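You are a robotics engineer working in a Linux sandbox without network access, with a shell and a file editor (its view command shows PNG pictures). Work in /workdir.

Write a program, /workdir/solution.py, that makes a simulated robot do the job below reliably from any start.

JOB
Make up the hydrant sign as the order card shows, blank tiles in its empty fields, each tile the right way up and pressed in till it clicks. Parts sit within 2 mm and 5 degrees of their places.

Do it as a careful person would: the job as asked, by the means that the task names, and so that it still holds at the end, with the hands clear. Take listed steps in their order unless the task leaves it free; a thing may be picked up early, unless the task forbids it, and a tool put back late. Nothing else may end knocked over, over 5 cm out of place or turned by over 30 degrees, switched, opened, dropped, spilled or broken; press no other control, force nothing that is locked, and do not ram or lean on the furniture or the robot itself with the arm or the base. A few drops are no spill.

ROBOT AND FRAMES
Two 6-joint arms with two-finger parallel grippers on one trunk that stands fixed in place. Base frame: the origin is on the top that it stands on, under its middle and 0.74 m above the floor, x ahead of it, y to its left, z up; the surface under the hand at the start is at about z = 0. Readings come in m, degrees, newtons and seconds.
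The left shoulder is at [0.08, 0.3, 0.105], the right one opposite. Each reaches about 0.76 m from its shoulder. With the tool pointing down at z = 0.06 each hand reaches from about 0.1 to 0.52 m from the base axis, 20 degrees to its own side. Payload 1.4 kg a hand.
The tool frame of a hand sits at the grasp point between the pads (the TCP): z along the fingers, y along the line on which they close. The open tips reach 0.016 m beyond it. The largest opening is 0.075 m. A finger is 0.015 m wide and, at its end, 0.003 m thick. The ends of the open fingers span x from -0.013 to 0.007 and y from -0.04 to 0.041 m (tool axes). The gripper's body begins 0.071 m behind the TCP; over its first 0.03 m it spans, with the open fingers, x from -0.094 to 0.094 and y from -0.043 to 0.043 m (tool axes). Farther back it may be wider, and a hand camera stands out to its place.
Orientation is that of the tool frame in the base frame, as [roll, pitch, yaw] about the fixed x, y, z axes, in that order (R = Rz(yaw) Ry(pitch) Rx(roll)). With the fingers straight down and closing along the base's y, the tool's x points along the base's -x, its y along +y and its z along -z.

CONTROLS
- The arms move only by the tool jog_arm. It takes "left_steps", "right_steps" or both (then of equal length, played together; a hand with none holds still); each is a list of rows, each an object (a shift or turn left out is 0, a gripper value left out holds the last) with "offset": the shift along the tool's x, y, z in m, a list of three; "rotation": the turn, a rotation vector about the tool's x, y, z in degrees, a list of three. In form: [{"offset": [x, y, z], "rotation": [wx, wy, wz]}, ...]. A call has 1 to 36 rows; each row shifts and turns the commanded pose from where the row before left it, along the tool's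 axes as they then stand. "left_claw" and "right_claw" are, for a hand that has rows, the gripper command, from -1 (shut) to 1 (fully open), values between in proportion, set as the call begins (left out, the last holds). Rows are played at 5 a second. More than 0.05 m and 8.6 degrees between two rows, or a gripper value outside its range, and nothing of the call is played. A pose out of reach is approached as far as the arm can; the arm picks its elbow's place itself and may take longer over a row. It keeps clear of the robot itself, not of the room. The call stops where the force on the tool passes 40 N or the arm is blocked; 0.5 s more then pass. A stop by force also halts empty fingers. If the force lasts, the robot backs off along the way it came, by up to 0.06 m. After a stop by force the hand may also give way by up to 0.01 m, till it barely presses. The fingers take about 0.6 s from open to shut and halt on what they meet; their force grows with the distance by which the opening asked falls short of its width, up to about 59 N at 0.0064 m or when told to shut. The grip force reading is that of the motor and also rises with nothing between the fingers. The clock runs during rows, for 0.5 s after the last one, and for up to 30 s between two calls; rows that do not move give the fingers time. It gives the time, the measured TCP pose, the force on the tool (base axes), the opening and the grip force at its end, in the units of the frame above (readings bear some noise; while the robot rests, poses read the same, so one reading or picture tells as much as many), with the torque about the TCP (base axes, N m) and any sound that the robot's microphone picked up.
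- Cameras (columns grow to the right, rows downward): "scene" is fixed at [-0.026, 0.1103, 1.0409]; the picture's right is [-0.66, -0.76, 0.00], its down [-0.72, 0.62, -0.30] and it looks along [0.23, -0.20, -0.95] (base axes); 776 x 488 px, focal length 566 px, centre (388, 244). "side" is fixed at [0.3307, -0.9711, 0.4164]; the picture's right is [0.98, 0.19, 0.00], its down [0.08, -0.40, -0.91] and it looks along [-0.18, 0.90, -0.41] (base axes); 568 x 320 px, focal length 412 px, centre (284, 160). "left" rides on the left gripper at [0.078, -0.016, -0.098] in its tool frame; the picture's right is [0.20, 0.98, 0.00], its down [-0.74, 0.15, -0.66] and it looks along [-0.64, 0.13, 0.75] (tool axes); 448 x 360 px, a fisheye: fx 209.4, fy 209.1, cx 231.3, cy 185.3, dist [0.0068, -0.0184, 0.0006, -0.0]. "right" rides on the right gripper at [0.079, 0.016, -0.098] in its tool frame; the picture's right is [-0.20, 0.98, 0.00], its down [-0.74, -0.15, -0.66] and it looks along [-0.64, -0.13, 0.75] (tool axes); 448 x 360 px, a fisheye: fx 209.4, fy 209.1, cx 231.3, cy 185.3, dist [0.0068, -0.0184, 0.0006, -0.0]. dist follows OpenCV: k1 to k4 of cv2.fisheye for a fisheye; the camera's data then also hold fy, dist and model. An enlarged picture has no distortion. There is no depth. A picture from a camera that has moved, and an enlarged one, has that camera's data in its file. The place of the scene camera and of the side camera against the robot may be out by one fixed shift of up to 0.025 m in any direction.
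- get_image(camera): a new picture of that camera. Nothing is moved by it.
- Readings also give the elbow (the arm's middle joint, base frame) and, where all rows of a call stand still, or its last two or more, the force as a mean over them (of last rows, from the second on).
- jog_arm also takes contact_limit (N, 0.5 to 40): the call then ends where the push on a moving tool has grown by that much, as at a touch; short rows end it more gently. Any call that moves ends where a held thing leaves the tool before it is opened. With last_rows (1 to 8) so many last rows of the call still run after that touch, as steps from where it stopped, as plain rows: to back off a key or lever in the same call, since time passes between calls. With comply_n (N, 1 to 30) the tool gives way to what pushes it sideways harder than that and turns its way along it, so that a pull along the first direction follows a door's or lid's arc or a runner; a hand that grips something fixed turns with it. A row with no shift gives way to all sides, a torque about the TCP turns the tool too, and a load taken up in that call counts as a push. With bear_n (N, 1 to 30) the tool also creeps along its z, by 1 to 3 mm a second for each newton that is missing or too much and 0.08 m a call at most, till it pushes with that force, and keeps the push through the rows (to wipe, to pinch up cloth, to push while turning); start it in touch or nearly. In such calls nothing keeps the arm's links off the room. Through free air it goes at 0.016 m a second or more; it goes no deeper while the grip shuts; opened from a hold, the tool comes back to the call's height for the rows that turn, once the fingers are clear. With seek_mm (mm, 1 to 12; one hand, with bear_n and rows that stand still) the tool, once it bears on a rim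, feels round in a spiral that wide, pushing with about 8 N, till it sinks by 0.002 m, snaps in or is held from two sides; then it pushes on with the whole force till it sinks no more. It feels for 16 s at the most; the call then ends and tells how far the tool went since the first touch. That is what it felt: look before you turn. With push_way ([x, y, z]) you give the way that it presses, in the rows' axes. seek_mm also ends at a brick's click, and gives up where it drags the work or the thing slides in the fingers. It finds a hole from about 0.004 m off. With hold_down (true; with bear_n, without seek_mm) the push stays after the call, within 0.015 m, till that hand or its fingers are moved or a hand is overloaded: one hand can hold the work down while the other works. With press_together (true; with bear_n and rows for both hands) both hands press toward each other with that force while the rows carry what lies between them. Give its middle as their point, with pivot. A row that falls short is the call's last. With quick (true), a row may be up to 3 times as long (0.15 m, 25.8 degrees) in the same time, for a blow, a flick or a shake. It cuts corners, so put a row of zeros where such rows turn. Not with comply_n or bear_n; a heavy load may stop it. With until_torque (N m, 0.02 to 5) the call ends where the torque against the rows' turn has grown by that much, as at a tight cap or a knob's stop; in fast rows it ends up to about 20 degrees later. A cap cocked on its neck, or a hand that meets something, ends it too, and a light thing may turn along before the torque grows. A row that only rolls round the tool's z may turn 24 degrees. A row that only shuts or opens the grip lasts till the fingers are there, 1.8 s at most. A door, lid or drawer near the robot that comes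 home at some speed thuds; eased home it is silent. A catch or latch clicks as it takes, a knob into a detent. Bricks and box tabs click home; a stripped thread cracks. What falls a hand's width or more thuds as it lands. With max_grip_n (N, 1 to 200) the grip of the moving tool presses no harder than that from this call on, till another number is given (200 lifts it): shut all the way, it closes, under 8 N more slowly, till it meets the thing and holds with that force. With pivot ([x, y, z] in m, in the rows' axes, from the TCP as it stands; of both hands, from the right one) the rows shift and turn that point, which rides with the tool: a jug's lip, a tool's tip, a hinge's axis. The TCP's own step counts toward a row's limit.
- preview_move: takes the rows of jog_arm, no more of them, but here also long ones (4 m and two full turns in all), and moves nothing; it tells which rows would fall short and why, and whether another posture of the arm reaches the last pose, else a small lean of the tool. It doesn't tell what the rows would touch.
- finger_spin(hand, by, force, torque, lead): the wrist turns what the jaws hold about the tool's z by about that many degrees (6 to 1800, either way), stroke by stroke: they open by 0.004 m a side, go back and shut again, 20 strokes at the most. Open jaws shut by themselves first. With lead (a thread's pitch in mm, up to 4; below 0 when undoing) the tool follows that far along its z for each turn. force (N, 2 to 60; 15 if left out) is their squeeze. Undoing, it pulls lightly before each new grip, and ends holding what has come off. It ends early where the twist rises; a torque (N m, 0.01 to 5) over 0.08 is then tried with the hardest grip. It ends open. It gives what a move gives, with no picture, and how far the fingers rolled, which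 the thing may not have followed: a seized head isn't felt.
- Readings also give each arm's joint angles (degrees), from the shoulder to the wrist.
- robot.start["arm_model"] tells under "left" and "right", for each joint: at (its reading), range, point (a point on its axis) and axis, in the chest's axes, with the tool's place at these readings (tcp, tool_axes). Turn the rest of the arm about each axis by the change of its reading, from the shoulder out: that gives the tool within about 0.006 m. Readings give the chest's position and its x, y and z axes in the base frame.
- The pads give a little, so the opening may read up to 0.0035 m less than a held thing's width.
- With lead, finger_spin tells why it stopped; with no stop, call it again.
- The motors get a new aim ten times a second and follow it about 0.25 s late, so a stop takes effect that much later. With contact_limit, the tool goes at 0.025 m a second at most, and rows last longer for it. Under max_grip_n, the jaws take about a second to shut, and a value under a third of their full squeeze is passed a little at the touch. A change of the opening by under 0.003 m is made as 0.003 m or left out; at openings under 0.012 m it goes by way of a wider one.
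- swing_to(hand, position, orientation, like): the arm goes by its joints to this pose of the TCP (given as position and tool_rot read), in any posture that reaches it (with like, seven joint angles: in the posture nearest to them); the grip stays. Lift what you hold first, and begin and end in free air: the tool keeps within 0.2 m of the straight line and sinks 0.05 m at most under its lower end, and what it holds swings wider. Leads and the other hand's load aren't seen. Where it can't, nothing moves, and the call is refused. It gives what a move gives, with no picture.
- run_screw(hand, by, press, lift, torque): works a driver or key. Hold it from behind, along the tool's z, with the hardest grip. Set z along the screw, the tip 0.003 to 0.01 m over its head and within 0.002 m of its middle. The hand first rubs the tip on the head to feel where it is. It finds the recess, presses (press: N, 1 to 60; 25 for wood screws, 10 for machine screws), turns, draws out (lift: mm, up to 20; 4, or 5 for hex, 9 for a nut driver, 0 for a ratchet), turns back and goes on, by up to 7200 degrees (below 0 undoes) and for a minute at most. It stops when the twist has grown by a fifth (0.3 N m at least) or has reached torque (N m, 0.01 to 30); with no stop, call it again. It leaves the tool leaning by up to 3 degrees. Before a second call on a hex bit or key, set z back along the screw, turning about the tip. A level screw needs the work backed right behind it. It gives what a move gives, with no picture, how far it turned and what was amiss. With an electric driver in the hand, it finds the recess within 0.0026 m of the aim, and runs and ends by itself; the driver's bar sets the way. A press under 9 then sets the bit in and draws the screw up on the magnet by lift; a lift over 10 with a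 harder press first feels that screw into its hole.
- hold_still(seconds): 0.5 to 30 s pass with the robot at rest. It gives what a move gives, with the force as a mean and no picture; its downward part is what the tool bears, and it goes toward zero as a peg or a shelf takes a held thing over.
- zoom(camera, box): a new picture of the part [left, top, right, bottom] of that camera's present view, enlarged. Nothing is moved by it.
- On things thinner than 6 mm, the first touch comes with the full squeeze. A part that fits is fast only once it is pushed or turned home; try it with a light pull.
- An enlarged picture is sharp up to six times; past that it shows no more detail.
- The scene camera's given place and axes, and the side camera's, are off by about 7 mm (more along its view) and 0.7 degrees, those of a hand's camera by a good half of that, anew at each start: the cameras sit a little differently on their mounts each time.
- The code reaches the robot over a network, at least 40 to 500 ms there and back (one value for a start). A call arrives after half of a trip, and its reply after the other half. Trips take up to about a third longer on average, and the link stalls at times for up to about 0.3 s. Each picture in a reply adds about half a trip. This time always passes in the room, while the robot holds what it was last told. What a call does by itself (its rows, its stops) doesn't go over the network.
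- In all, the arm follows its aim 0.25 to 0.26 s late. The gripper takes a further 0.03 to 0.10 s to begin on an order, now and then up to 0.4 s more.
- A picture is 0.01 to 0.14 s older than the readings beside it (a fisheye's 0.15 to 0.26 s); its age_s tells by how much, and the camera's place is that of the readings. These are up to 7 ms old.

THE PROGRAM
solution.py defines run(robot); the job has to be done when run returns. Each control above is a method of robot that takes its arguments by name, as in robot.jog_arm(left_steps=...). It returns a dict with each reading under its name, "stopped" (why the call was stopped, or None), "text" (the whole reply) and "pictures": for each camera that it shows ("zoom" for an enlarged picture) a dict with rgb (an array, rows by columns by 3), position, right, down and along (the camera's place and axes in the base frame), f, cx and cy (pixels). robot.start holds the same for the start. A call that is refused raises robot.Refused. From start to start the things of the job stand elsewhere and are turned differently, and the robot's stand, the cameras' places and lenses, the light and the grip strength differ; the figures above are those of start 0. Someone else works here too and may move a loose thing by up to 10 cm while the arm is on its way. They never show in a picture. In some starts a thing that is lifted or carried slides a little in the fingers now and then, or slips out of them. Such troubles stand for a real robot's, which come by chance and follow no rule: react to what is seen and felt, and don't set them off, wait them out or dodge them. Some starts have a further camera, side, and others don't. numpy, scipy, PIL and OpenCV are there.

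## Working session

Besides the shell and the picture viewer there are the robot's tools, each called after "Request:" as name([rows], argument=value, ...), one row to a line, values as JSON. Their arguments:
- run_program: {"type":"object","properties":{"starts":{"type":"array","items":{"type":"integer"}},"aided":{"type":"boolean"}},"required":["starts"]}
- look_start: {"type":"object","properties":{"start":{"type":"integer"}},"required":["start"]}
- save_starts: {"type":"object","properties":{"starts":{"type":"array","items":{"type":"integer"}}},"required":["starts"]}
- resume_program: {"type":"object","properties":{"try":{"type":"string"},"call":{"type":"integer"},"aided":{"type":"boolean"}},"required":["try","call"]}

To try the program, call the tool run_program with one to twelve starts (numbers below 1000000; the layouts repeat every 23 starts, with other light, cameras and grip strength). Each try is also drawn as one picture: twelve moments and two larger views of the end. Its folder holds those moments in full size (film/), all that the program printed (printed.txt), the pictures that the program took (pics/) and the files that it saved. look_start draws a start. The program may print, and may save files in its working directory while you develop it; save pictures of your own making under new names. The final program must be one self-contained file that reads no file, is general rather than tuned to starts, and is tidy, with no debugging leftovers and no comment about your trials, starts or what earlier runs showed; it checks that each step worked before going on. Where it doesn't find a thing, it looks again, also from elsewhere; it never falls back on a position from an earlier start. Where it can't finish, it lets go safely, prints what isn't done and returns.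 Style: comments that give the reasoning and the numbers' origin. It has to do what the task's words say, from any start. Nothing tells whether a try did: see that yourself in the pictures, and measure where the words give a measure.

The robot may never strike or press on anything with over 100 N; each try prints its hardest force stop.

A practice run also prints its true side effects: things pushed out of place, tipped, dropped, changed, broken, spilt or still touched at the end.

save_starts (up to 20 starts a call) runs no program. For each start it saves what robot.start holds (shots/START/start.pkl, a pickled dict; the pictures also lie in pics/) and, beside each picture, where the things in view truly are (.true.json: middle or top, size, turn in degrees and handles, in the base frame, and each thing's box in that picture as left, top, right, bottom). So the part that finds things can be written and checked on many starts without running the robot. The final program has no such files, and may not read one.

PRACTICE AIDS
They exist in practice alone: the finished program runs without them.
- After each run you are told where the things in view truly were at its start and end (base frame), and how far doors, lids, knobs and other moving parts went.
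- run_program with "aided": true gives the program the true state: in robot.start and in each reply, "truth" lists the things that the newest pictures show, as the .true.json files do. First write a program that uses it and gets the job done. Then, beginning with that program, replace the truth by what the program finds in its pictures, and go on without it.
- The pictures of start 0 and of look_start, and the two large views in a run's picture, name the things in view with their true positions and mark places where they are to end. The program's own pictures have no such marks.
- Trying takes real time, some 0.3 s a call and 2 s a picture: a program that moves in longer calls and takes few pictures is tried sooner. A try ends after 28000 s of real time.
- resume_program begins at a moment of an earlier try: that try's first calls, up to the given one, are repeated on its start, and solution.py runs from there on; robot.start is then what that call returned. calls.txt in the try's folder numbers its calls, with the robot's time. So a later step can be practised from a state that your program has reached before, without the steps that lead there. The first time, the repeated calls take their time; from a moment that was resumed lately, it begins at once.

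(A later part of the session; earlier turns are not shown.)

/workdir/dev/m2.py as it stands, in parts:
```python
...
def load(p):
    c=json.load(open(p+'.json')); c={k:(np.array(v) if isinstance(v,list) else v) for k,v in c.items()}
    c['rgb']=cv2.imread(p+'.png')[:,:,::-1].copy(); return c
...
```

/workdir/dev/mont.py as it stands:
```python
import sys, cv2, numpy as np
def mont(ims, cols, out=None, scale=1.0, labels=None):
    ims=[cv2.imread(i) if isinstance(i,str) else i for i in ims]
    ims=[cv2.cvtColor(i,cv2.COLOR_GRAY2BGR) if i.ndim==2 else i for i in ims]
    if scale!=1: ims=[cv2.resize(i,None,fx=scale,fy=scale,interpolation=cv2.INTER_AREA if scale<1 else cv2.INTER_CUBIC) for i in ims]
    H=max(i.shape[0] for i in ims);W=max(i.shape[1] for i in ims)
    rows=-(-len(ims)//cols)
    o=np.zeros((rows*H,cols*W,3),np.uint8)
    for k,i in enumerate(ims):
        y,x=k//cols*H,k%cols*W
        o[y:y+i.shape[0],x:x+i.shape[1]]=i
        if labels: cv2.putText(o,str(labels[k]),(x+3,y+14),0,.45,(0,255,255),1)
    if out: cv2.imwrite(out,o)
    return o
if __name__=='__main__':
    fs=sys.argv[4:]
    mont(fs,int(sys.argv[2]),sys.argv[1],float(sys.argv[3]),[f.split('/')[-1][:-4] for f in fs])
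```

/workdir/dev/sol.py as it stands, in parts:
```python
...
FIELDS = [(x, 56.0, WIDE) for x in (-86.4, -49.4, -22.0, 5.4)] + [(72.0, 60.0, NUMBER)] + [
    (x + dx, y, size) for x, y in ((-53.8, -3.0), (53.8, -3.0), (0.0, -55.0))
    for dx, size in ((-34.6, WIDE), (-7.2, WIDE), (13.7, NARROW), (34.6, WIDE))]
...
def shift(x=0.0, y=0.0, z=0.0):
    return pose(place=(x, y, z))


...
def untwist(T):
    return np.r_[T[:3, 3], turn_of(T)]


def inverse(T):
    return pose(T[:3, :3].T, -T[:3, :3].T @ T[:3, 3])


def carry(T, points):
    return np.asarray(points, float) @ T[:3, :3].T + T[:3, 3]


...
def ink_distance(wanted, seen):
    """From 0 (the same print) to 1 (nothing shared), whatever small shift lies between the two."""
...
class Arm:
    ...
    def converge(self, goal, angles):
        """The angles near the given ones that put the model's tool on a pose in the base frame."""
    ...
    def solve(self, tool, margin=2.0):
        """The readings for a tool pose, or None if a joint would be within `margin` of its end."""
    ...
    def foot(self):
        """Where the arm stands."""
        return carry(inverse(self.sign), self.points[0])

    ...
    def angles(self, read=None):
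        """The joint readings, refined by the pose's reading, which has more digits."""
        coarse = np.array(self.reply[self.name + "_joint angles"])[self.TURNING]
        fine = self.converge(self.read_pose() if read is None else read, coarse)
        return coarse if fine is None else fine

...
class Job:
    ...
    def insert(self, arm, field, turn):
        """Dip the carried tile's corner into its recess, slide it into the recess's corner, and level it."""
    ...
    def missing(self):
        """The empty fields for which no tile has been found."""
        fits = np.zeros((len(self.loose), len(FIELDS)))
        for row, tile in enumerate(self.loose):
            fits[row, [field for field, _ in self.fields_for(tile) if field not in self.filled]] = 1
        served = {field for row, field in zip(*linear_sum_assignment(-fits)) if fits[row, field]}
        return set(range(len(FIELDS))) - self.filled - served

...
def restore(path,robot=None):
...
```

```bash
cd /workdir; cat src/20_vision.py
```

```text
# ---------------------------------------------------------------------------
# Pictures. A "view" is a thing's pose in the camera's frame.
# ---------------------------------------------------------------------------
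class Picture:
    def __init__(self, data):
        self.rgb = np.asarray(data["rgb"])
        self.height, self.width = self.rgb.shape[:2]
        axes = np.array([data["right"], data["down"], data["along"]], float).T
        self.camera = pose(Rotation.from_matrix(axes).as_matrix(), 1000 * np.asarray(data["position"]))
        self.focal = np.array([data["f"], data.get("fy", data["f"])])
        self.centre = np.array([data["cx"], data["cy"]]) - 0.5  # array indices count pixel middles
        self.fisheye = data["dist"] if data.get("model") == "fisheye" else None
        self.grey = self.rgb[..., 1].astype(np.float32)  # in green, the red border is dark

    def pixels(self, view, points):
        seen = carry(view, points)
        if self.fisheye is None:
            return seen[..., :2] / np.maximum(seen[..., 2:], 1.0) * self.focal + self.centre
        aside = np.maximum(np.hypot(seen[..., 0], seen[..., 1]), 1e-9)
        angle = np.arctan2(aside, seen[..., 2])
        bent = angle * np.polyval(np.r_[self.fisheye[::-1], 1], angle ** 2)
        return seen[..., :2] * (bent / aside)[..., None] * self.focal + self.centre

    def holds(self, pixels, margin=0):
        return ((pixels >= margin) & (pixels <= np.array([self.width, self.height]) - 1 - margin)).all(-1)

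    def box_round(self, view, points):
        """The zoom box that takes in these points."""
        pixels = self.pixels(view, points)
        corners = np.clip(np.r_[pixels.min(0), pixels.max(0)], 0, [self.width, self.height] * 2)
        return corners.astype(int).tolist()

    def on_plane(self, view, pixels):
        """Where the rays of an undistorted picture meet the plane z = 0 of a view."""
        rays = np.c_[(np.reshape(pixels, (-1, 2)) - self.centre) / self.focal, np.ones(len(pixels))] @ view[:3, :3]
        eye = inverse(view)[:3, 3]
        return eye - rays * eye[2] / np.minimum(rays[:, 2:], -1e-3)

    def flatten(self, view, size, scale, image=None):
        """The plane z = 0 of a view as seen from straight above, and the part that is in the picture."""
        x, y = ((np.arange(round(side * scale)) + 0.5) / scale - side / 2 for side in size)
        x, y = np.meshgrid(x, -y)
        pixels = self.pixels(view, np.dstack([x, y, 0 * x])).astype(np.float32)
        flat = cv2.remap(self.grey if image is None else image, pixels[..., 0], pixels[..., 1],
                         cv2.INTER_LINEAR, borderMode=cv2.BORDER_REPLICATE)
        return flat, self.holds(pixels)

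    def redness(self):
        red, green, blue = np.moveaxis(self.rgb.astype(np.float32), -1, 0)
        return (red - np.maximum(green, blue)) / (red + 20)

    def cover(self, bodies, grow=3):
        """A mask of what convex bodies, each (view, corners), hide."""
        mask = np.zeros(self.grey.shape, np.uint8)
        for view, corners in bodies:
            if carry(view, corners)[:, 2].min() > 5:
                cv2.fillConvexPoly(mask, cv2.convexHull(self.pixels(view, corners).round().astype(np.int32)), 1)
        return cv2.dilate(mask, np.ones((2 * grow + 1,) * 2, np.uint8))


def edge(start, end, bright, signed=1, step=2.0, gap=1.5):
    """Samples of a straight edge: place, direction, the way to its brighter side, whether that is known."""
    start, end = np.asarray(start, float), np.asarray(end, float)
    length = norm(end - start)
    along = (end - start) / length
    places = start + np.outer(np.linspace(gap, length - gap, max(2, int(length / step))), along)
    return np.c_[places, np.tile(np.r_[along, bright, signed], (len(places), 1))]


def outline(x, y, size, bright=1):
    """The edges of a flat rectangle that is brighter outside (1) or inside (-1)."""
    corners = box_corners(size)[:4] + (x, y, 0)
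    outward = np.array([(0, 1, 0), (1, 0, 0), (0, -1, 0), (-1, 0, 0)])
    return np.vstack([edge(corners[i], corners[(i + 1) % 4], bright * outward[i]) for i in range(4)])


def measure_edges(picture, view, edges, reach, hidden):
    """Look for each edge sample up to `reach` pixels to its sides: pixel, normal, steepness, in view."""
    places = edges[:, :3]
    pixels = picture.pixels(view, places)
    along = picture.pixels(view, places + 0.1 * edges[:, 3:6]) - pixels
    along /= np.linalg.norm(along, axis=1, keepdims=True) + 1e-12
    normal = along[:, ::-1] * (-1, 1)
    normal *= np.sign(((picture.pixels(view, places + 0.1 * edges[:, 6:9]) - pixels) * normal).sum(1))[:, None]
    offsets = np.arange(-reach - 2, reach + 2.1, 0.5)
    line = pixels[:, None] + offsets[:, None] * normal[:, None]
    profile = np.mean([cv2.remap(picture.grey, (line + k * along[:, None]).astype(np.float32), None,
                                 cv2.INTER_LINEAR, borderMode=cv2.BORDER_REPLICATE) for k in range(-2, 3)], axis=0)
    slope = 2 * gaussian_filter1d(profile, 1.6, axis=1, order=1, mode="nearest")
    slope = np.where(edges[:, 9:] > 0, slope, np.abs(slope))
    peaks = (slope[:, 4:-4] >= slope[:, 3:-5]) & (slope[:, 4:-4] >= slope[:, 5:-3])
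    nearness = 1 - 0.5 * (offsets[4:-4] / reach) ** 2
    best = (slope[:, 4:-4] * peaks * nearness).argmax(1)
    rows = np.arange(len(best))
    before, peak, after = (slope[rows, best + k] for k in (3, 4, 5))
    between = np.clip(0.25 * (before - after) / np.minimum(before - 2 * peak + after, -1e-6), -0.5, 0.5)
    visible = picture.holds(pixels, 3)
    if hidden is not None:
        column, row = pixels[visible].round().astype(int).T
        visible[visible] = hidden[row, column] == 0
    found = pixels + normal * (offsets[best + 4] + between)[:, None]
    return found, normal, peak * peaks[rows, best] * visible, visible


def fit_edges(picture, view, edges_from, reaches, doubt, hidden=None, faintest=4.0):
    """Move a view till the thing's edges lie on those of the picture.

    `edges_from` gives the edges that show from an eye's place, `doubt` how far the first guess may be
    out along and about the thing's axes. Returns the view and the share of the edges that agree.
    """
    guess, stiffness = view, 1 / np.square(doubt)
    for reach in reaches:
        edges = edges_from(inverse(view)[:3, 3])
        found, normal, steepness, visible = measure_edges(picture, view, edges, reach, hidden)
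        use = steepness > faintest
        if use.sum() < 12:
            return view, 0.0

        def misses(trial):
            return ((picture.pixels(trial, edges[use, :3]) - found[use]) * normal[use]).sum(1)

        for spread in np.array([3, 2, 1, 1]) * max(0.4, reach / 5):  # far misses count less and less
            miss = misses(view)
            slopes = np.array([misses(view @ twist(0.01 * unit)) - miss for unit in np.eye(6)]).T / 0.01
            weight = 1 / (1 + (miss / spread) ** 2)
            pull = slopes.T @ (weight * miss) + stiffness * untwist(inverse(guess) @ view)
            view = view @ twist(-np.linalg.solve(slopes.T * weight @ slopes + np.diag(stiffness), pull))
    return view, (np.abs(misses(view)) < 0.8).sum() / visible.sum()


# ---------------------------------------------------------------------------
# The sign
# ---------------------------------------------------------------------------
BAR, STEM = (0, 25.0, (201.8, 5.8)), (0, -3.9, (5.8, 52.0))
_T_EDGES = np.vstack([outline(*BAR), outline(*STEM)])
PRINT_EDGES = np.vstack([outline(0, 0, WHITE, -1),
                         _T_EDGES[(np.abs(_T_EDGES[:, 0]) > 5) | (np.abs(_T_EDGES[:, 1] - 22) > 2)]])
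RIMS = [outline(x, y, np.add(size, PLAY)) for x, y, size in FIELDS]


def sign_edges(filled=()):
    """The print's edges, and those rims of the empty recesses whose walls face away from the eye."""
    rims = np.vstack([PRINT_EDGES[:0]] + [rim for field, rim in enumerate(RIMS) if field not in filled])
    return lambda eye: np.vstack([PRINT_EDGES, rims[((eye - rims[:, :3]) * rims[:, 6:9]).sum(1) > 0]])


def draw_sign(scale, margin=0):
    """The empty sign on the table: its brightness and its redness."""
    half = np.array(SIGN) / 2 + margin
    drawing = np.full((round(2 * half[1] * scale), round(2 * half[0] * scale), 2), (0.45, 0), np.float32)
    patches = [((0, 0, SIGN), (0.25, 1)), ((0, 0, WHITE), (1, 0)), (BAR, (0.2, 0)), (STEM, (0.2, 0))]
    for (x, y, size), shade in patches + [(field, (0.55, 0)) for field in FIELDS]:
        (left, top), (right, bottom) = (np.round((half + (x, -y) + k * np.array(size)) * scale).astype(int)
                                        for k in (-0.5, 0.5))
        drawing[top:bottom, left:right] = shade
    return drawing


def framed_fields(picture):
    """The white fields inside whole red frames, as views that put the T's bar above the middle."""
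    red = cv2.morphologyEx((picture.redness() > 0.25).astype(np.uint8), cv2.MORPH_CLOSE, np.ones((3, 3)))
    contours, family = cv2.findContours(red, cv2.RETR_CCOMP, cv2.CHAIN_APPROX_NONE)
    lens = np.c_[np.r_[np.diag(picture.focal), [[0, 0]]], np.r_[picture.centre, 1]]
    views = []
    for index, contour in enumerate(contours):
        if family[0, index, 3] < 0 or cv2.contourArea(contour) < 1500:
            continue
        hull = cv2.convexHull(contour, clockwise=False)
        quad = cv2.approxPolyDP(hull, 0.03 * cv2.arcLength(hull, True), True)[:, 0].astype(float)
        if len(quad) != 4:
            continue
        fits = []
        for first in range(4):
            _, turn, place = cv2.solvePnP(box_corners(WHITE)[:4], np.roll(quad, first, 0), lens, None,
                                          flags=cv2.SOLVEPNP_SQPNP)
            fits.append(fit_edges(picture, pose(cv2.Rodrigues(turn)[0], place.ravel()), lambda eye: PRINT_EDGES,
                                  (5, 3, 2), np.full(6, 100.0)))
        view, agreement = max(fits, key=lambda fit: fit[1])
        if agreement > 0.8:
            views.append(view)
    return views


def search_sign(picture, guesses):
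    """The view of the empty sign, from guesses that may each be 60 mm out along the table."""
    scale, reach = 0.5, 60
    drawing = cv2.GaussianBlur(draw_sign(scale, reach), (0, 0), 0.7)
    image = np.dstack([picture.grey / np.percentile(picture.grey, 90), np.clip(2 * picture.redness(), 0, 1)])
    matches = []
    for view in guesses:
        flat, inside = picture.flatten(view, SIGN, scale, image.astype(np.float32))
        scores = cv2.matchTemplate(drawing, flat, cv2.TM_CCOEFF_NORMED, mask=inside.astype(np.uint8))
        _, score, _, (column, row) = cv2.minMaxLoc(np.nan_to_num(scores, posinf=0, neginf=0))
        matches.append((score, view @ shift(reach - column / scale, row / scale - reach)))
    matches.sort(key=lambda match: -match[0])
    return max((fit_edges(picture, view, sign_edges(), (10, 6, 6, 3, 2), np.full(6, 100.0))
                for _, view in matches[:4]), key=lambda fit: fit[1])


# ---------------------------------------------------------------------------
# The tiles
# ---------------------------------------------------------------------------
ALONG_TABLE = np.array([10, 10, 0.02, 0.02, 0.02, 10])
INK_SCALE = 2  # pixels a mm in the pictures of what is printed on a field or a tile


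def tile_edges(size, on_table=True, blur=0.0):
    """A tile's outline from an eye's place, and the creases between its top and the sides that show.

    Only against the dark table is it known which side of the outline is the brighter one. A side that
    shows narrower than `blur` mm makes one edge, not two.
    """
    corners = box_corners(size)
    outward, up = np.array([(0, 1, 0), (1, 0, 0), (0, -1, 0), (-1, 0, 0)]), np.array([0, 0, 1])

    def edges_from(eye):
        def rounded(start, end, faces, outer=True):
            """An edge where it shows: a little inside the line in which its two faces would meet."""
            out = np.cross(end - start, eye - start) if outer else faces
            out = out * np.sign(out @ faces) / norm(out)
            inset = ROUNDING * (out @ faces - 1) * out
            return edge(start - inset, end - inset, -out, on_table and outer, 1.0)

        facing = [((eye - corners[i]) @ outward[i]) / norm(eye) for i in range(4)]
        edges = []
        for i, j in ((0, 1), (1, 2), (2, 3), (3, 0)):
            if facing[i] < 0:
                edges.append(rounded(corners[i], corners[j], outward[i] + up))
            elif facing[i] * THICK < blur:
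                edges.append(rounded(*(corners[[i, j]] - up * THICK / 2), outward[i]))
            elif facing[i] > 0.15:  # in between, neither the one edge nor the two are exact
                edges.append(rounded(corners[i], corners[j], outward[i] + up, outer=False))
                edges.append(rounded(corners[i + 4], corners[j + 4], outward[i] - up))
            if facing[i] * facing[j] < 0 and max(facing[i], facing[j]) > 0.3:
                edges.append(rounded(corners[j], corners[j + 4], outward[i] + outward[j]))
        return np.vstack(edges)
    return edges_from


def fit_tile(picture, guess, size, doubt, hidden, on_table=True):
    """Fit a lying tile: first along the table, then in height and tilt as well.

    An edge can latch on to its neighbour, so a poor fit is tried again from a little aside.
    """
    pixel = norm(guess[:3, 3]) / picture.focal[0]
    edges, fits = tile_edges(size, on_table, 3.5 * pixel), []
    farther = guess[:3, 3] @ guess[:3, :3] / norm(guess[:3, 3]) * 1.5 * doubt[2]
    for aside in ((0, 0, 0), farther, -farther, (1.5, 0, 0), (-1.5, 0, 0), (0, 1.5, 0), (0, -1.5, 0)):
        view = guess @ shift(*aside)
        for reaches, freedom in (((3.0, 2.0, 1.0), ALONG_TABLE), ((1.0, 0.6, 0.4), doubt)):
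            view, agreement = fit_edges(picture, view, edges, np.maximum(np.divide(reaches, pixel), 1.5), freedom, hidden)
        fits.append((view, agreement))
        if not 0.25 < agreement < 0.85 and len(fits) == 1 or agreement > 0.85:
            break
    return max(fits, key=lambda fit: fit[1])


def read_ink(picture, view, size):
    """How dark a face is, from 0 (paper) to 1 (black), short of its rim."""
    face, _ = picture.flatten(view, np.subtract(size, 3), INK_SCALE)
    return np.clip((0.8 - face / max(np.percentile(face, 80), 1)) / 0.45, 0, 1)


def ink_distance(wanted, seen):
    """From 0 (the same print) to 1 (nothing shared), whatever small shift lies between the two."""
    wanted, seen = (cv2.GaussianBlur(ink, (0, 0), 0.6 * INK_SCALE) for ink in (wanted, seen))
    room = 3 * INK_SCALE
    shared = cv2.matchTemplate(np.pad(wanted, room), seen, cv2.TM_CCORR).max()
    total = (wanted ** 2).sum() + (seen ** 2).sum()
    return float((total - 2 * shared) / (total + 2 * INK_SCALE ** 2))  # 2 mm2 of ink are only a speck


def ink_rise(picture, view, size):
    """How far the middle between a print's top and foot lies above the middle of its tile."""
    face, _ = picture.flatten(view, np.subtract(size, 4), 20)
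    rows = np.flatnonzero((face < 0.55 * np.percentile(face, 80)).sum(1) > 20)
    return (len(face) - 1 - rows[0] - rows[-1]) / 40 if len(rows) else 0.0


class Tile:
    def __init__(self, place, size, ink, agreement):
        self.place, self.size, self.ink, self.agreement = place, size, ink, agreement
        self.rise = 0.0  # known only from close by
        self.doubts = 0  # how often a hand has looked for it in vain

    def turn(self):
        """Take the other end for its top."""
        self.place, self.ink, self.rise = self.place @ HALF_TURN, self.ink[::-1, ::-1].copy(), -self.rise


def find_tiles(picture, world, middle, extent, doubt, hidden=None):
    """The tiles that lie flat within a rectangle of the table; `world` is the view of the sign."""
    scale = 0.5
    ground = level(*middle[:2], TABLE + THICK)
    flat, inside = picture.flatten(world @ ground, extent, 1)
    if hidden is not None:
        inside &= picture.flatten(world @ ground, extent, 1, hidden)[0] == 0
    if inside.sum() < 3000:
        return []
    # Tiles are about 1.7 times as bright as the table; opening wipes out all that is as small as they.
    table = cv2.morphologyEx(cv2.medianBlur(flat.astype(np.uint8), 15), cv2.MORPH_CLOSE, np.ones((9, 9)))
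    table = np.maximum(cv2.morphologyEx(table, cv2.MORPH_OPEN, np.ones((55, 55))), 0.8 * np.median(flat[inside]))
    bright = binary_fill_holes((flat > 1.33 * table) & inside).astype(np.float32)
    bright = cv2.resize(bright, None, fx=scale, fy=scale, interpolation=cv2.INTER_AREA)
    eye = inverse(world @ ground)[:3, 3]
    foot = eye[:2] * THICK / eye[2]  # the foot shows beside the top, on the eye's side
    shapes, scores = [], []
    for size in (WIDE, NARROW, NUMBER):
        for yaw in range(0, 180, 6):
            top = carry(level(0, 0, 0, yaw), box_corners(size)[:4])[:, :2]
            face, whole = (cv2.fillConvexPoly(np.zeros((160, 160), np.uint8), cv2.convexHull(
                (corners * (2, -2) + 79.5).round().astype(np.int32)), 1) for corners in (top, np.r_[top, top + foot]))
            ring = cv2.dilate(whole, cv2.getStructuringElement(cv2.MORPH_ELLIPSE, (17, 17))) - whole
            kernel = cv2.resize(face / face.sum() - ring / ring.sum(), (40, 40), interpolation=cv2.INTER_AREA)
            shapes.append((size, yaw))
            scores.append(cv2.filter2D(bright, -1, 16 * kernel, borderType=cv2.BORDER_CONSTANT))
    shape, score = np.argmax(scores, axis=0), np.max(scores, axis=0)
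    tiles = []
    while score.max() > 0.5:
        row, column = np.unravel_index(score.argmax(), score.shape)
        size, yaw = shapes[shape[row, column]]
        cv2.circle(score, (int(column), int(row)), round(15 * scale), 0, -1)
        guess = ground @ level(column / scale - extent[0] / 2, extent[1] / 2 - row / scale, 0, yaw)
        corners = carry(guess, box_corners(np.add(size, 8)))
        if not picture.holds(picture.pixels(world, corners)).all() or rectangle_distance(corners - ground[:3, 3], extent).max() > 0:
            continue  # cut by a border, a wide tile looks like a narrow one
        view, agreement = fit_tile(picture, world @ guess, size, doubt, hidden)
        place = inverse(world) @ view
        if agreement > 0.62 and all(norm(tile.place[:2, 3] - place[:2, 3]) > 12 for tile in tiles):
            tiles.append(Tile(place, size, read_ink(picture, view, size), agreement))
    return tiles


def resting(x, y, yaw, size, heights):
    """The pose of a tile that lies on uneven ground: its middle is as low as that allows."""
    under = np.array(list(product(*(np.linspace(1.5 - side / 2, side / 2 - 1.5, int(side)) for side in size), [0])))
    ground = heights(carry(level(x, y, 0, yaw), under))
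    *slopes, height = linprog((0, 0, 1), -(under + (0, 0, 1)), -ground, bounds=[(-0.8, 0.8)] * 2 + [(None, None)]).x
    tilt = turn_by(np.degrees(np.arctan((slopes[1], -slopes[0], 0))))
    return level(x, y, height + THICK / tilt[2, 2], yaw) @ pose(tilt)


def find_stray(before, picture, world, size, heights):
    """A tile that has come to lie on the holder since an earlier picture, and how much of its outline is new."""
    scale, extent, ground = 1.5, np.add(HOLDER, 80), shift(z=THICK)
    old, new = (cv2.GaussianBlur(np.log(shot.flatten(world @ ground, extent, scale)[0] + 20), (0, 0), 1.0)
                for shot in (before, picture))
    slopes = [np.dstack(np.gradient(image))[..., ::-1] * (scale, -scale) for image in (new, new - old)]
    corners, scores = box_corners(size)[:4], []
    for yaw in range(0, 180, 4):
        turn, score = level(0, 0, 0, yaw), 0
        ends = (carry(turn, corners)[:, :2] * (scale, -scale) + 50).round().astype(int).tolist()
        for axis in (0, 1):
            kernel = np.zeros((101, 101), np.float32)
            for side in (1 - axis, 3 - axis):
                cv2.line(kernel, ends[side], ends[(side + 1) % 4], 1)
            # White on white, an outline steps by some 3 % a mm; more than that is no further proof.
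            fresh = np.clip(np.minimum(*(np.abs(slope @ turn[:2, axis]) for slope in slopes)) / 0.03 - 0.2, 0, 1)
            score = score + cv2.filter2D(fresh.astype(np.float32), -1, kernel / kernel.sum() / 2, borderType=cv2.BORDER_CONSTANT)
        scores.append(score)
    margin = round(25 * scale)  # farther out, a tile lies on the table
    scores = np.array(scores)[:, margin:-margin, margin:-margin]
    step, row, column = np.unravel_index(scores.argmax(), scores.shape)
    place = ground @ level((column + margin + 0.5) / scale - extent[0] / 2, extent[1] / 2 - (row + margin + 0.5) / scale, 0, 4 * step)
    eye = inverse(world)[:3, 3]
    for last in (False, False, True):
        # Its height follows from what lies under it, and its place from where that height meets the ray.
        height = resting(*place[:2, 3], yaw_of(place), size, heights)[2, 3]
        x, y, _ = eye + (place[:3, 3] - eye) * (height - eye[2]) / (place[2, 3] - eye[2])
        place = resting(x, y, yaw_of(place), size, heights)
        if not last:
            place = inverse(world) @ fit_tile(picture, world @ place, size, ALONG_TABLE, None, False)[0]
    return Tile(place, size, read_ink(picture, world @ place, size), float(scores.max()))
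```

```bash
cd /workdir; cat > dev/t7.py <<'E'
import sys,glob; sys.path.insert(0,'dev')
from sol import *
for s,n in ((13,344),(19,584),(6,309)):
    job,_=restore(f'runs/021_start{s}/c{n:04d}_trouble.pkl')
    arm=job.arms[0]
    print(s,'limits',arm.limits.T,'off',arm.offsets,'aim',arm.aim,'ang',arm.angles(), 'foot',arm.foot())
    tool=arm.tool(arm.aim); print(untwist(tool))
    for dz in (0,5,10,15,20,25,30):
        t=shift(z=dz)@tool
        goal=arm.sign@t
        a=arm.converge(goal,arm.aim+arm.offsets)
        print(dz, None if a is None else a-arm.offsets, arm.solve(t,0))
E
python3 dev/t7.py
```

```text
13 limits [[-148.  -88.    2.  -88.    2. -118.]
 [ 173.  118.  175.   88.  178.  118.]] off [ 0.   -0.12  1.13  0.71 -0.92 -2.65] aim [ 59.83  58.05  39.89  81.01  90.24 -28.21] ang [ 59.72  57.02  38.96  81.82  90.3  -28.26] foot [-418.09 -255.82   47.48]
[ -39.11   -4.19    9.59    0.21 -179.77    1.47]
0 [ 59.83  58.05  39.89  81.01  90.24 -28.21] [ 59.83  58.05  39.89  81.01  90.24 -28.21]
5 [ 59.83  58.28  38.31  82.36  90.24 -28.21] [ 59.83  58.28  38.31  82.36  90.24 -28.21]
10 [ 59.83  58.59  36.58  83.78  90.24 -28.21] [ 59.83  58.59  36.58  83.78  90.24 -28.21]
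15 [ 59.83  59.    34.66  85.29  90.24 -28.21] [ 59.83  58.99  34.67  85.29  90.24 -28.21]
20 [ 59.83  59.52  32.51  86.92  90.24 -28.21] [ 59.83  59.51  32.52  86.92  90.24 -28.21]
25 [ 59.83  60.2   30.04  88.71  90.24 -28.21] None
30 [ 59.83  61.12  27.09  90.74  90.24 -28.21] None
19 limits [[-148.  -88.    2.  -88.    2. -118.]
 [ 173.  118.  175.   88.  178.  118.]] off [ 0.    0.65  0.5   1.75  1.39 -0.73] aim [42.23 55.58 44.23 78.21 88.53 42.14] ang [42.29 54.7  45.43 77.4  88.46 42.1 ] foot [-515.16 -256.57   47.28]
[-190.52   62.86    7.52  126.22 -127.03    0.22]
0 [42.23 55.58 44.23 78.21 88.53 42.14] [42.23 55.58 44.23 78.21 88.53 42.14]
5 [42.23 55.71 42.86 79.46 88.53 42.14] [42.23 55.71 42.86 79.46 88.53 42.14]
10 [42.23 55.89 41.37 80.76 88.53 42.14] [42.23 55.89 41.37 80.76 88.53 42.14]
15 [42.23 56.14 39.77 82.12 88.53 42.14] [42.23 56.14 39.76 82.12 88.53 42.14]
20 [42.23 56.47 38.01 83.55 88.53 42.14] [42.23 56.47 38.01 83.55 88.53 42.14]
25 [42.23 56.88 36.07 85.07 88.53 42.14] [42.23 56.88 36.07 85.07 88.53 42.14]
30 [42.23 57.41 33.91 86.71 88.53 42.14] [42.23 57.41 33.91 86.7  88.53 42.14]
6 limits [[-148.  -88.    2.  -88.    2. -118.]
 [ 173.  118.  175.   88.  178.  118.]] off [ 0.   -0.14  0.88 -0.29  1.03 -1.55] aim [ 65.16  63.45  45.92  76.03  86.22 -22.64] ang [ 65.39  56.01  41.81  81.72  88.51 -22.52] foot [-367.46 -255.96   47.67]
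[  31.12  -64.41  -56.33    0.5  -175.64    7.54]
0 [ 65.16  63.45  45.92  76.03  86.22 -22.64] [ 65.16  63.45  45.92  76.03  86.22 -22.64]
5 [ 65.16  63.25  45.18  76.98  86.22 -22.64] [ 65.16  63.25  45.18  76.98  86.22 -22.64]
10 [ 65.16  63.07  44.38  77.95  86.22 -22.64] [ 65.16  63.07  44.38  77.95  86.22 -22.64]
15 [ 65.16  62.93  43.52  78.96  86.22 -22.64] [ 65.16  62.93  43.52  78.96  86.22 -22.64]
20 [ 65.16  62.82  42.6   79.99  86.22 -22.64] [ 65.16  62.82  42.59  79.99  86.22 -22.64]
25 [ 65.16  62.75  41.59  81.07  86.22 -22.64] [ 65.16  62.75  41.59  81.06  86.22 -22.64]
30 [ 65.16  62.72  40.51  82.17  86.22 -22.64] [ 65.16  62.72  40.52  82.17  86.22 -22.64]
```

```bash
cd /workdir; sed -n '/^\[24[7-9]/,/^\[28[0-6]/p' runs/021_start0/out.txt | grep -v creep | cut -c1-200 | head -20; ls runs/021_start0/ | grep -E "^o.*(survey|search)" | tr '\n' ' ' | cut -c1-1500
```

```text
[247 396s] checkpoint set4
[247 396s] PLAN right (12.0, 38.0) [-273.63 -132.38   -7.3    -0.      0.     88.77] 0 [0. 0. 0.] (15, 180)
[254 414s] seen 1.0 [ 2.42  2.06  3.67 -0.    0.02  1.48] 0.09 rise 12.07
[256 418s] near 0.0 0.74 place [-275.7  -129.82   -4.14   -0.04    0.04   90.28] off [ 0.24 -0.86 -0.65  0.42 -0.12 -0.39]
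[259 422s] held 0.87 37.0 [ -0.25   0.   -10.43   0.01  -1.96   0.01] moved [-0.    0.    0.33  0.01 -2.08  0.01]
[264 440s] locate 1.0 0 [ 0.12 -0.28  0.92  0.35  0.02  0.26] F [-0.27 -0.1  -0.19]
[264 440s] held 0.99 37.0 [ -0.31  -0.   -10.35   0.02  -2.25   0.02] moved [-0.06  0.    0.08  0.01 -0.29  0.01]
[264 440s] hover [ 2.01 -0.07 -0.72 -0.1  -0.22  0.1 ]
[266 441s] locate 1.0 0 [ 1.33 -0.94  1.09  0.31  0.05 -0.02] F [ 0.14  0.48 -0.13]
[266 441s] held 0.97 37.0 [ -0.3   -0.   -10.36   0.01  -2.24   0.02] moved [-0.05  0.    0.07  0.01 -0.28  0.01]
[266 441s] hover [ 1.06 -0.29  0.99  0.04  0.12 -0.09]
[266 441s] TROUBLE a move leaves the reach of the right arm
[266 441s] checkpoint trouble
[271 456s] put [-1.24  0.35  0.95  0.12  0.46 -0.11] [0.38 0.11 5.97]
[286 470s] STRAY 0.11 [ -36.86 -105.82    5.37   19.46  -44.19   93.22] {15}
o0059_survey.jpg o0060_survey.jpg o0061_survey.jpg o0062_survey.jpg o0063_survey.jpg o0064_survey.jpg o0065_survey.jpg o0066_survey.jpg o0171_survey.jpg o0172_survey.jpg o0173_survey.jpg o0174_survey.jpg o0175_survey.jpg o0176_survey.jpg o0177_survey.jpg o0178_survey.jpg o0278_survey.jpg o0279_survey.jpg o0280_survey.jpg o0281_survey.jpg o0282_survey.jpg o0283_survey.jpg o0284_survey.jpg o0285_survey.jpg o0579_survey.jpg o0580_survey.jpg o0581_survey.jpg o0582_survey.jpg o0583_survey.jpg o0584_survey.jpg o0585_survey.jpg o0586_survey.jpg o0684_search.jpg o0688_search.jpg o0692_search.jpg o0696_search.jpg o0700_search.jpg o0704_search.jpg o0708_search.jpg o0712_search.jpg o0716_search.jpg o0720_search.jpg o0728_search.jpg o0732_search.jpg o0736_search.jpg o0740_search.jpg o0744_search.jpg o0748_search.jpg o0752_search.jpg o0756_search.jpg o0760_search.jpg o0764_search.jpg o0826_search.jpg o0830_search.jpg o0834_search.jpg o0838_search.jpg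 o0842_search.jpg o0846_search.jpg o0850_search.jpg o0854_search.jpg o0858_search.jpg o0862_search.jpg o0870_search.jpg o0874_search.jpg o0878_search.jpg o0882_search.jpg o0886_search.jpg o0890_search.jpg o0894_search.jpg o0898_search.jpg o0902_search.jpg o0906_search.jpg o0910_survey.jpg o0911_survey.jpg o0912_survey.jpg o0913_survey.jpg o0914_survey.jpg o0915_survey.jpg o0916_survey.jpg o0917_survey.jpg o0922_search.jpg o0926_search.jpg o0930_search.jpg o0934_search.jpg o0938_search.jpg o0942_search.jpg o0946_search.jpg o0950_search.jpg o095
```

```bash
cd /workdir; python3 dev/mont.py /tmp/m.jpg 4 0.5 runs/021_start0/o00{59,60,61,62,63,64,65,66}_survey.jpg; python3 dev/mont.py /tmp/m2.jpg 5 0.5 $(ls runs/021_start0/o0{6,7}*_search.jpg | head -20); python3 -c "
import json
for t in json.load(open('shots/0/pics/000_scene.true.json')) if isinstance(json.load(open('shots/0/pics/000_scene.true.json')),list) else json.load(open('shots/0/pics/000_scene.true.json')).get('things'): print(str(t)[:160])" 2>&1 | head -22
```

```text
{'name': 'letter tile', 'centre': [0.227, -0.402, 0.005], 'size': [0.025, 0.038, 0.009], 'yaw': -122.0, 'tilt': 0, 'foot_top_z': [0.0, 0.009]}
{'name': 'digit tile', 'centre': [0.286, 0.223, 0.005], 'size': [0.025, 0.038, 0.009], 'yaw': -123.0, 'tilt': 0, 'foot_top_z': [0.0, 0.009], 'box': [207, 324, 2
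{'name': 'digit tile', 'centre': [0.422, -0.304, 0.005], 'size': [0.025, 0.038, 0.009], 'yaw': 138.0, 'tilt': 0, 'foot_top_z': [0.0, 0.009], 'box': [379, 108, 3
{'name': 'digit tile', 'centre': [0.239, 0.068, 0.005], 'size': [0.025, 0.038, 0.009], 'yaw': -87.0, 'tilt': 0, 'foot_top_z': [0.0, 0.009], 'box': [288, 287, 31
{'name': 'number tile', 'centre': [0.434, -0.367, 0.005], 'size': [0.05, 0.024, 0.009], 'yaw': -141.0, 'tilt': 0, 'foot_top_z': [0.0, 0.009], 'box': [395, 85, 4
{'name': 'digit tile', 'centre': [0.343, -0.495, 0.005], 'size': [0.025, 0.038, 0.009], 'yaw': 63.0, 'tilt': 0, 'foot_top_z': [0.0, 0.009]}
{'name': 'digit tile', 'centre': [0.305, 0.08, 0.005], 'size': [0.025, 0.038, 0.009], 'yaw': -82.0, 'tilt': 0, 'foot_top_z': [0.0, 0.009], 'box': [260, 265, 285
{'name': 'comma tile', 'centre': [0.35, 0.312, 0.005], 'size': [0.012, 0.038, 0.009], 'yaw': -173.0, 'tilt': 0, 'foot_top_z': [0.0, 0.009], 'box': [142, 331, 16
{'name': 'digit tile', 'centre': [0.343, -0.407, 0.005], 'size': [0.025, 0.038, 0.009], 'yaw': -96.0, 'tilt': 0, 'foot_top_z': [0.0, 0.009], 'box': [442, 101, 4
{'name': 'blank tile', 'centre': [0.275, -0.35, 0.005], 'size': [0.025, 0.038, 0.009], 'yaw': -74.0, 'tilt': 0, 'foot_top_z': [0.0, 0.009], 'box': [443, 141, 46
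{'name': 'blank tile', 'centre': [0.391, 0.128, 0.005], 'size': [0.025, 0.038, 0.009], 'yaw': -103.0, 'tilt': 0, 'foot_top_z': [0.0, 0.009], 'box': [213, 247, 2
{'name': 'narrow blank tile', 'centre': [0.117, -0.221, 0.005], 'size': [0.012, 0.038, 0.009], 'yaw': 65.0, 'tilt': 0, 'foot_top_z': [0.0, 0.009], 'box': [455, 
{'name': 'blank tile', 'centre': [0.15, 0.069, 0.005], 'size': [0.025, 0.038, 0.009], 'yaw': -55.0, 'tilt': 0, 'foot_top_z': [0.0, 0.009], 'box': [318, 327, 342
{'name': 'blank tile', 'centre': [0.37, 0.21, 0.005], 'size': [0.025, 0.038, 0.009], 'yaw': -76.0, 'tilt': 0, 'foot_top_z': [0.0, 0.009], 'box': [181, 284, 207,
{'name': 'digit tile', 'centre': [0.25, 0.163, 0.005], 'size': [0.025, 0.038, 0.009], 'yaw': -57.0, 'tilt': 0, 'foot_top_z': [0.0, 0.009], 'box': [242, 319, 267
{'name': 'comma tile', 'centre': [0.108, -0.514, 0.005], 'size': [0.012, 0.038, 0.009], 'yaw': -169.0, 'tilt': 0, 'foot_top_z': [0.0, 0.009], 'box': [564, 152, 
```

View /tmp/m.jpg

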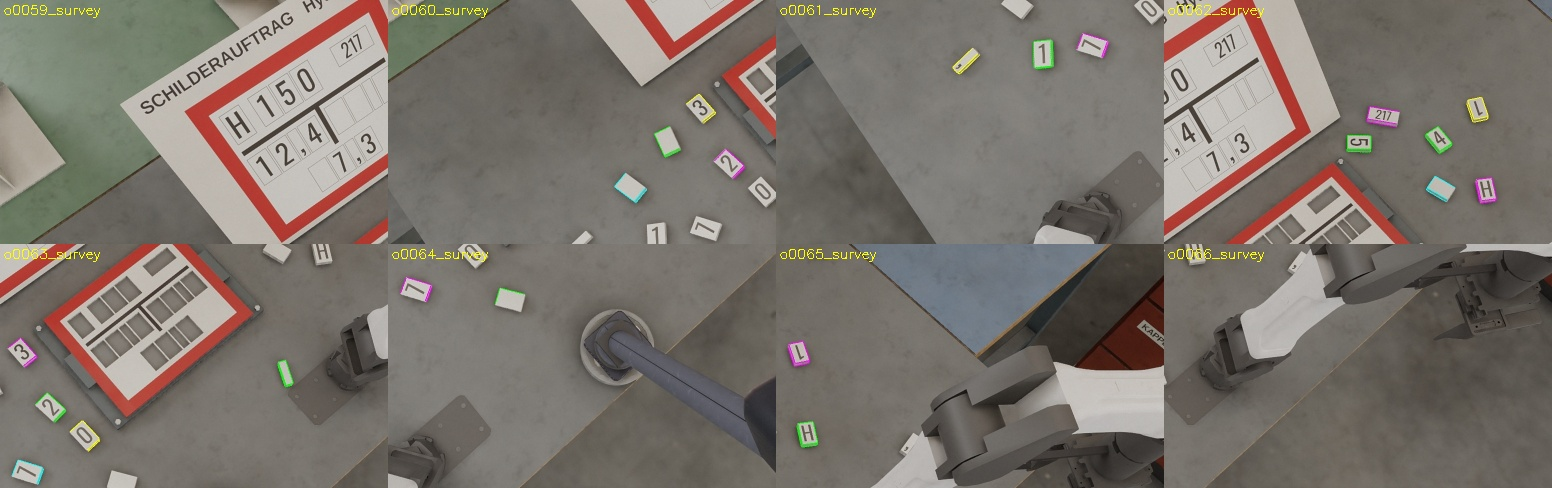

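View /tmp/m2.jpg

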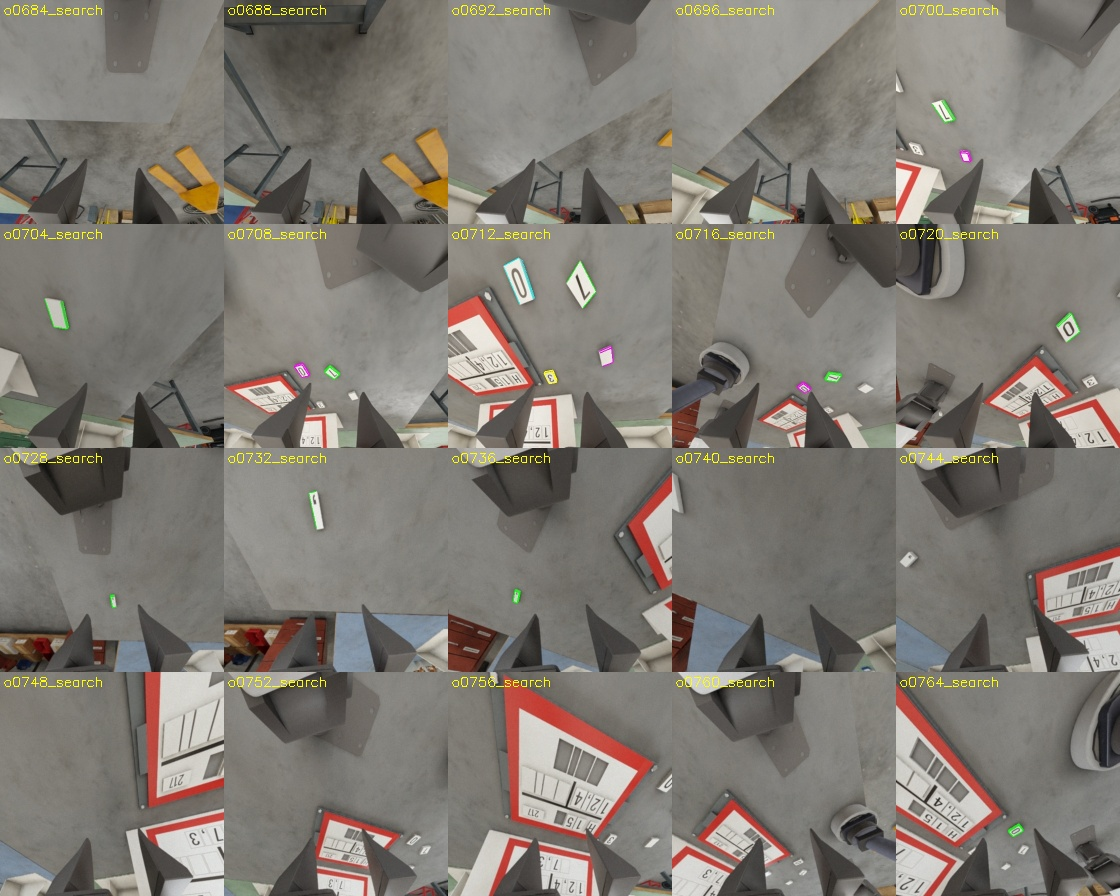

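```bash
cd /workdir; cat > dev/t7.py <<'E'
import sys,glob; sys.path.insert(0,'dev')
from sol import *
for f in ['runs/021_start0/c0906_trouble.pkl']+glob.glob('runs/021_start6/c*prep.pkl')+glob.glob('runs/021_start13/c*prep.pkl'):
    job,_=restore(f); print(f,job.missing())
    for t in job.loose:
        d=sorted((round(ink_distance(job.order[k],ink),2),k,turn) for k in range(17) if FIELDS[k][2]==t.size for turn,ink in ((0,t.ink),(180,t.ink[::-1,::-1].copy())))
        if d[0][0]>0.05 or 'start0' in f: print('  ',t.size,carry(inverse(job.base),t.place[:3,3]).round(),round(t.agreement,2),t.doubts,d[:3])
E
python3 dev/t7.py;  python3 dev/mont.py /tmp/m.jpg 5 0.4 $(ls runs/021_start6/o00*_survey.jpg runs/021_start13/o00*_survey.jpg)
```

```text
runs/021_start0/c0906_trouble.pkl {15}
   (25.0, 38.0) [425.  33.   8.] 1.0 0 [(0.01, 16, 0), (0.22, 3, 0), (0.22, 3, 180)]
   (25.0, 38.0) [404. 184.   8.] 1.0 0 [(0.0, 9, 0), (0.0, 9, 180), (0.0, 10, 0)]
   (25.0, 38.0) [281. 145.   8.] 0.82 0 [(0.1, 14, 0), (0.23, 14, 180), (0.34, 1, 0)]
   (25.0, 38.0) [243.  70.  14.] 0.88 0 [(0.28, 3, 0), (0.28, 3, 180), (0.38, 16, 0)]
   (12.0, 38.0) [  93. -518.    9.] 1.0 0 [(0.28, 11, 0), (0.28, 11, 180), (0.5, 15, 180)]
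runs/021_start6/c0087_prep.pkl {8, 13, 14}
   (25.0, 38.0) [ 228. -287.    8.] 1.0 0 [(0.06, 1, 0), (0.06, 5, 0), (0.16, 1, 180)]
   (25.0, 38.0) [166.  53.   8.] 1.0 0 [(0.06, 3, 0), (0.07, 3, 180), (0.2, 16, 0)]
   (25.0, 38.0) [225. 114.   8.] 1.0 0 [(0.07, 6, 180), (0.25, 16, 180), (0.35, 16, 0)]
   (25.0, 38.0) [324. 234.   8.] 0.97 0 [(0.1, 5, 0), (0.11, 1, 0), (0.2, 1, 180)]
   (25.0, 38.0) [ 142. -247.    8.] 0.86 0 [(0.07, 0, 180), (0.08, 0, 0), (0.27, 3, 0)]
   (25.0, 38.0) [314. 166.   8.] 0.81 0 [(0.14, 14, 0), (0.26, 14, 180), (0.35, 1, 0)]
   (25.0, 38.0) [ 515. -319.    8.] 0.64 0 [(0.49, 6, 180), (0.51, 16, 0), (0.51, 16, 180)]
runs/021_start13/c0076_prep.pkl {11, 15}
   (25.0, 38.0) [ 418. -400.    9.] 0.62 0 [(0.56, 6, 0), (0.6, 2, 180), (0.6, 16, 0)]
```

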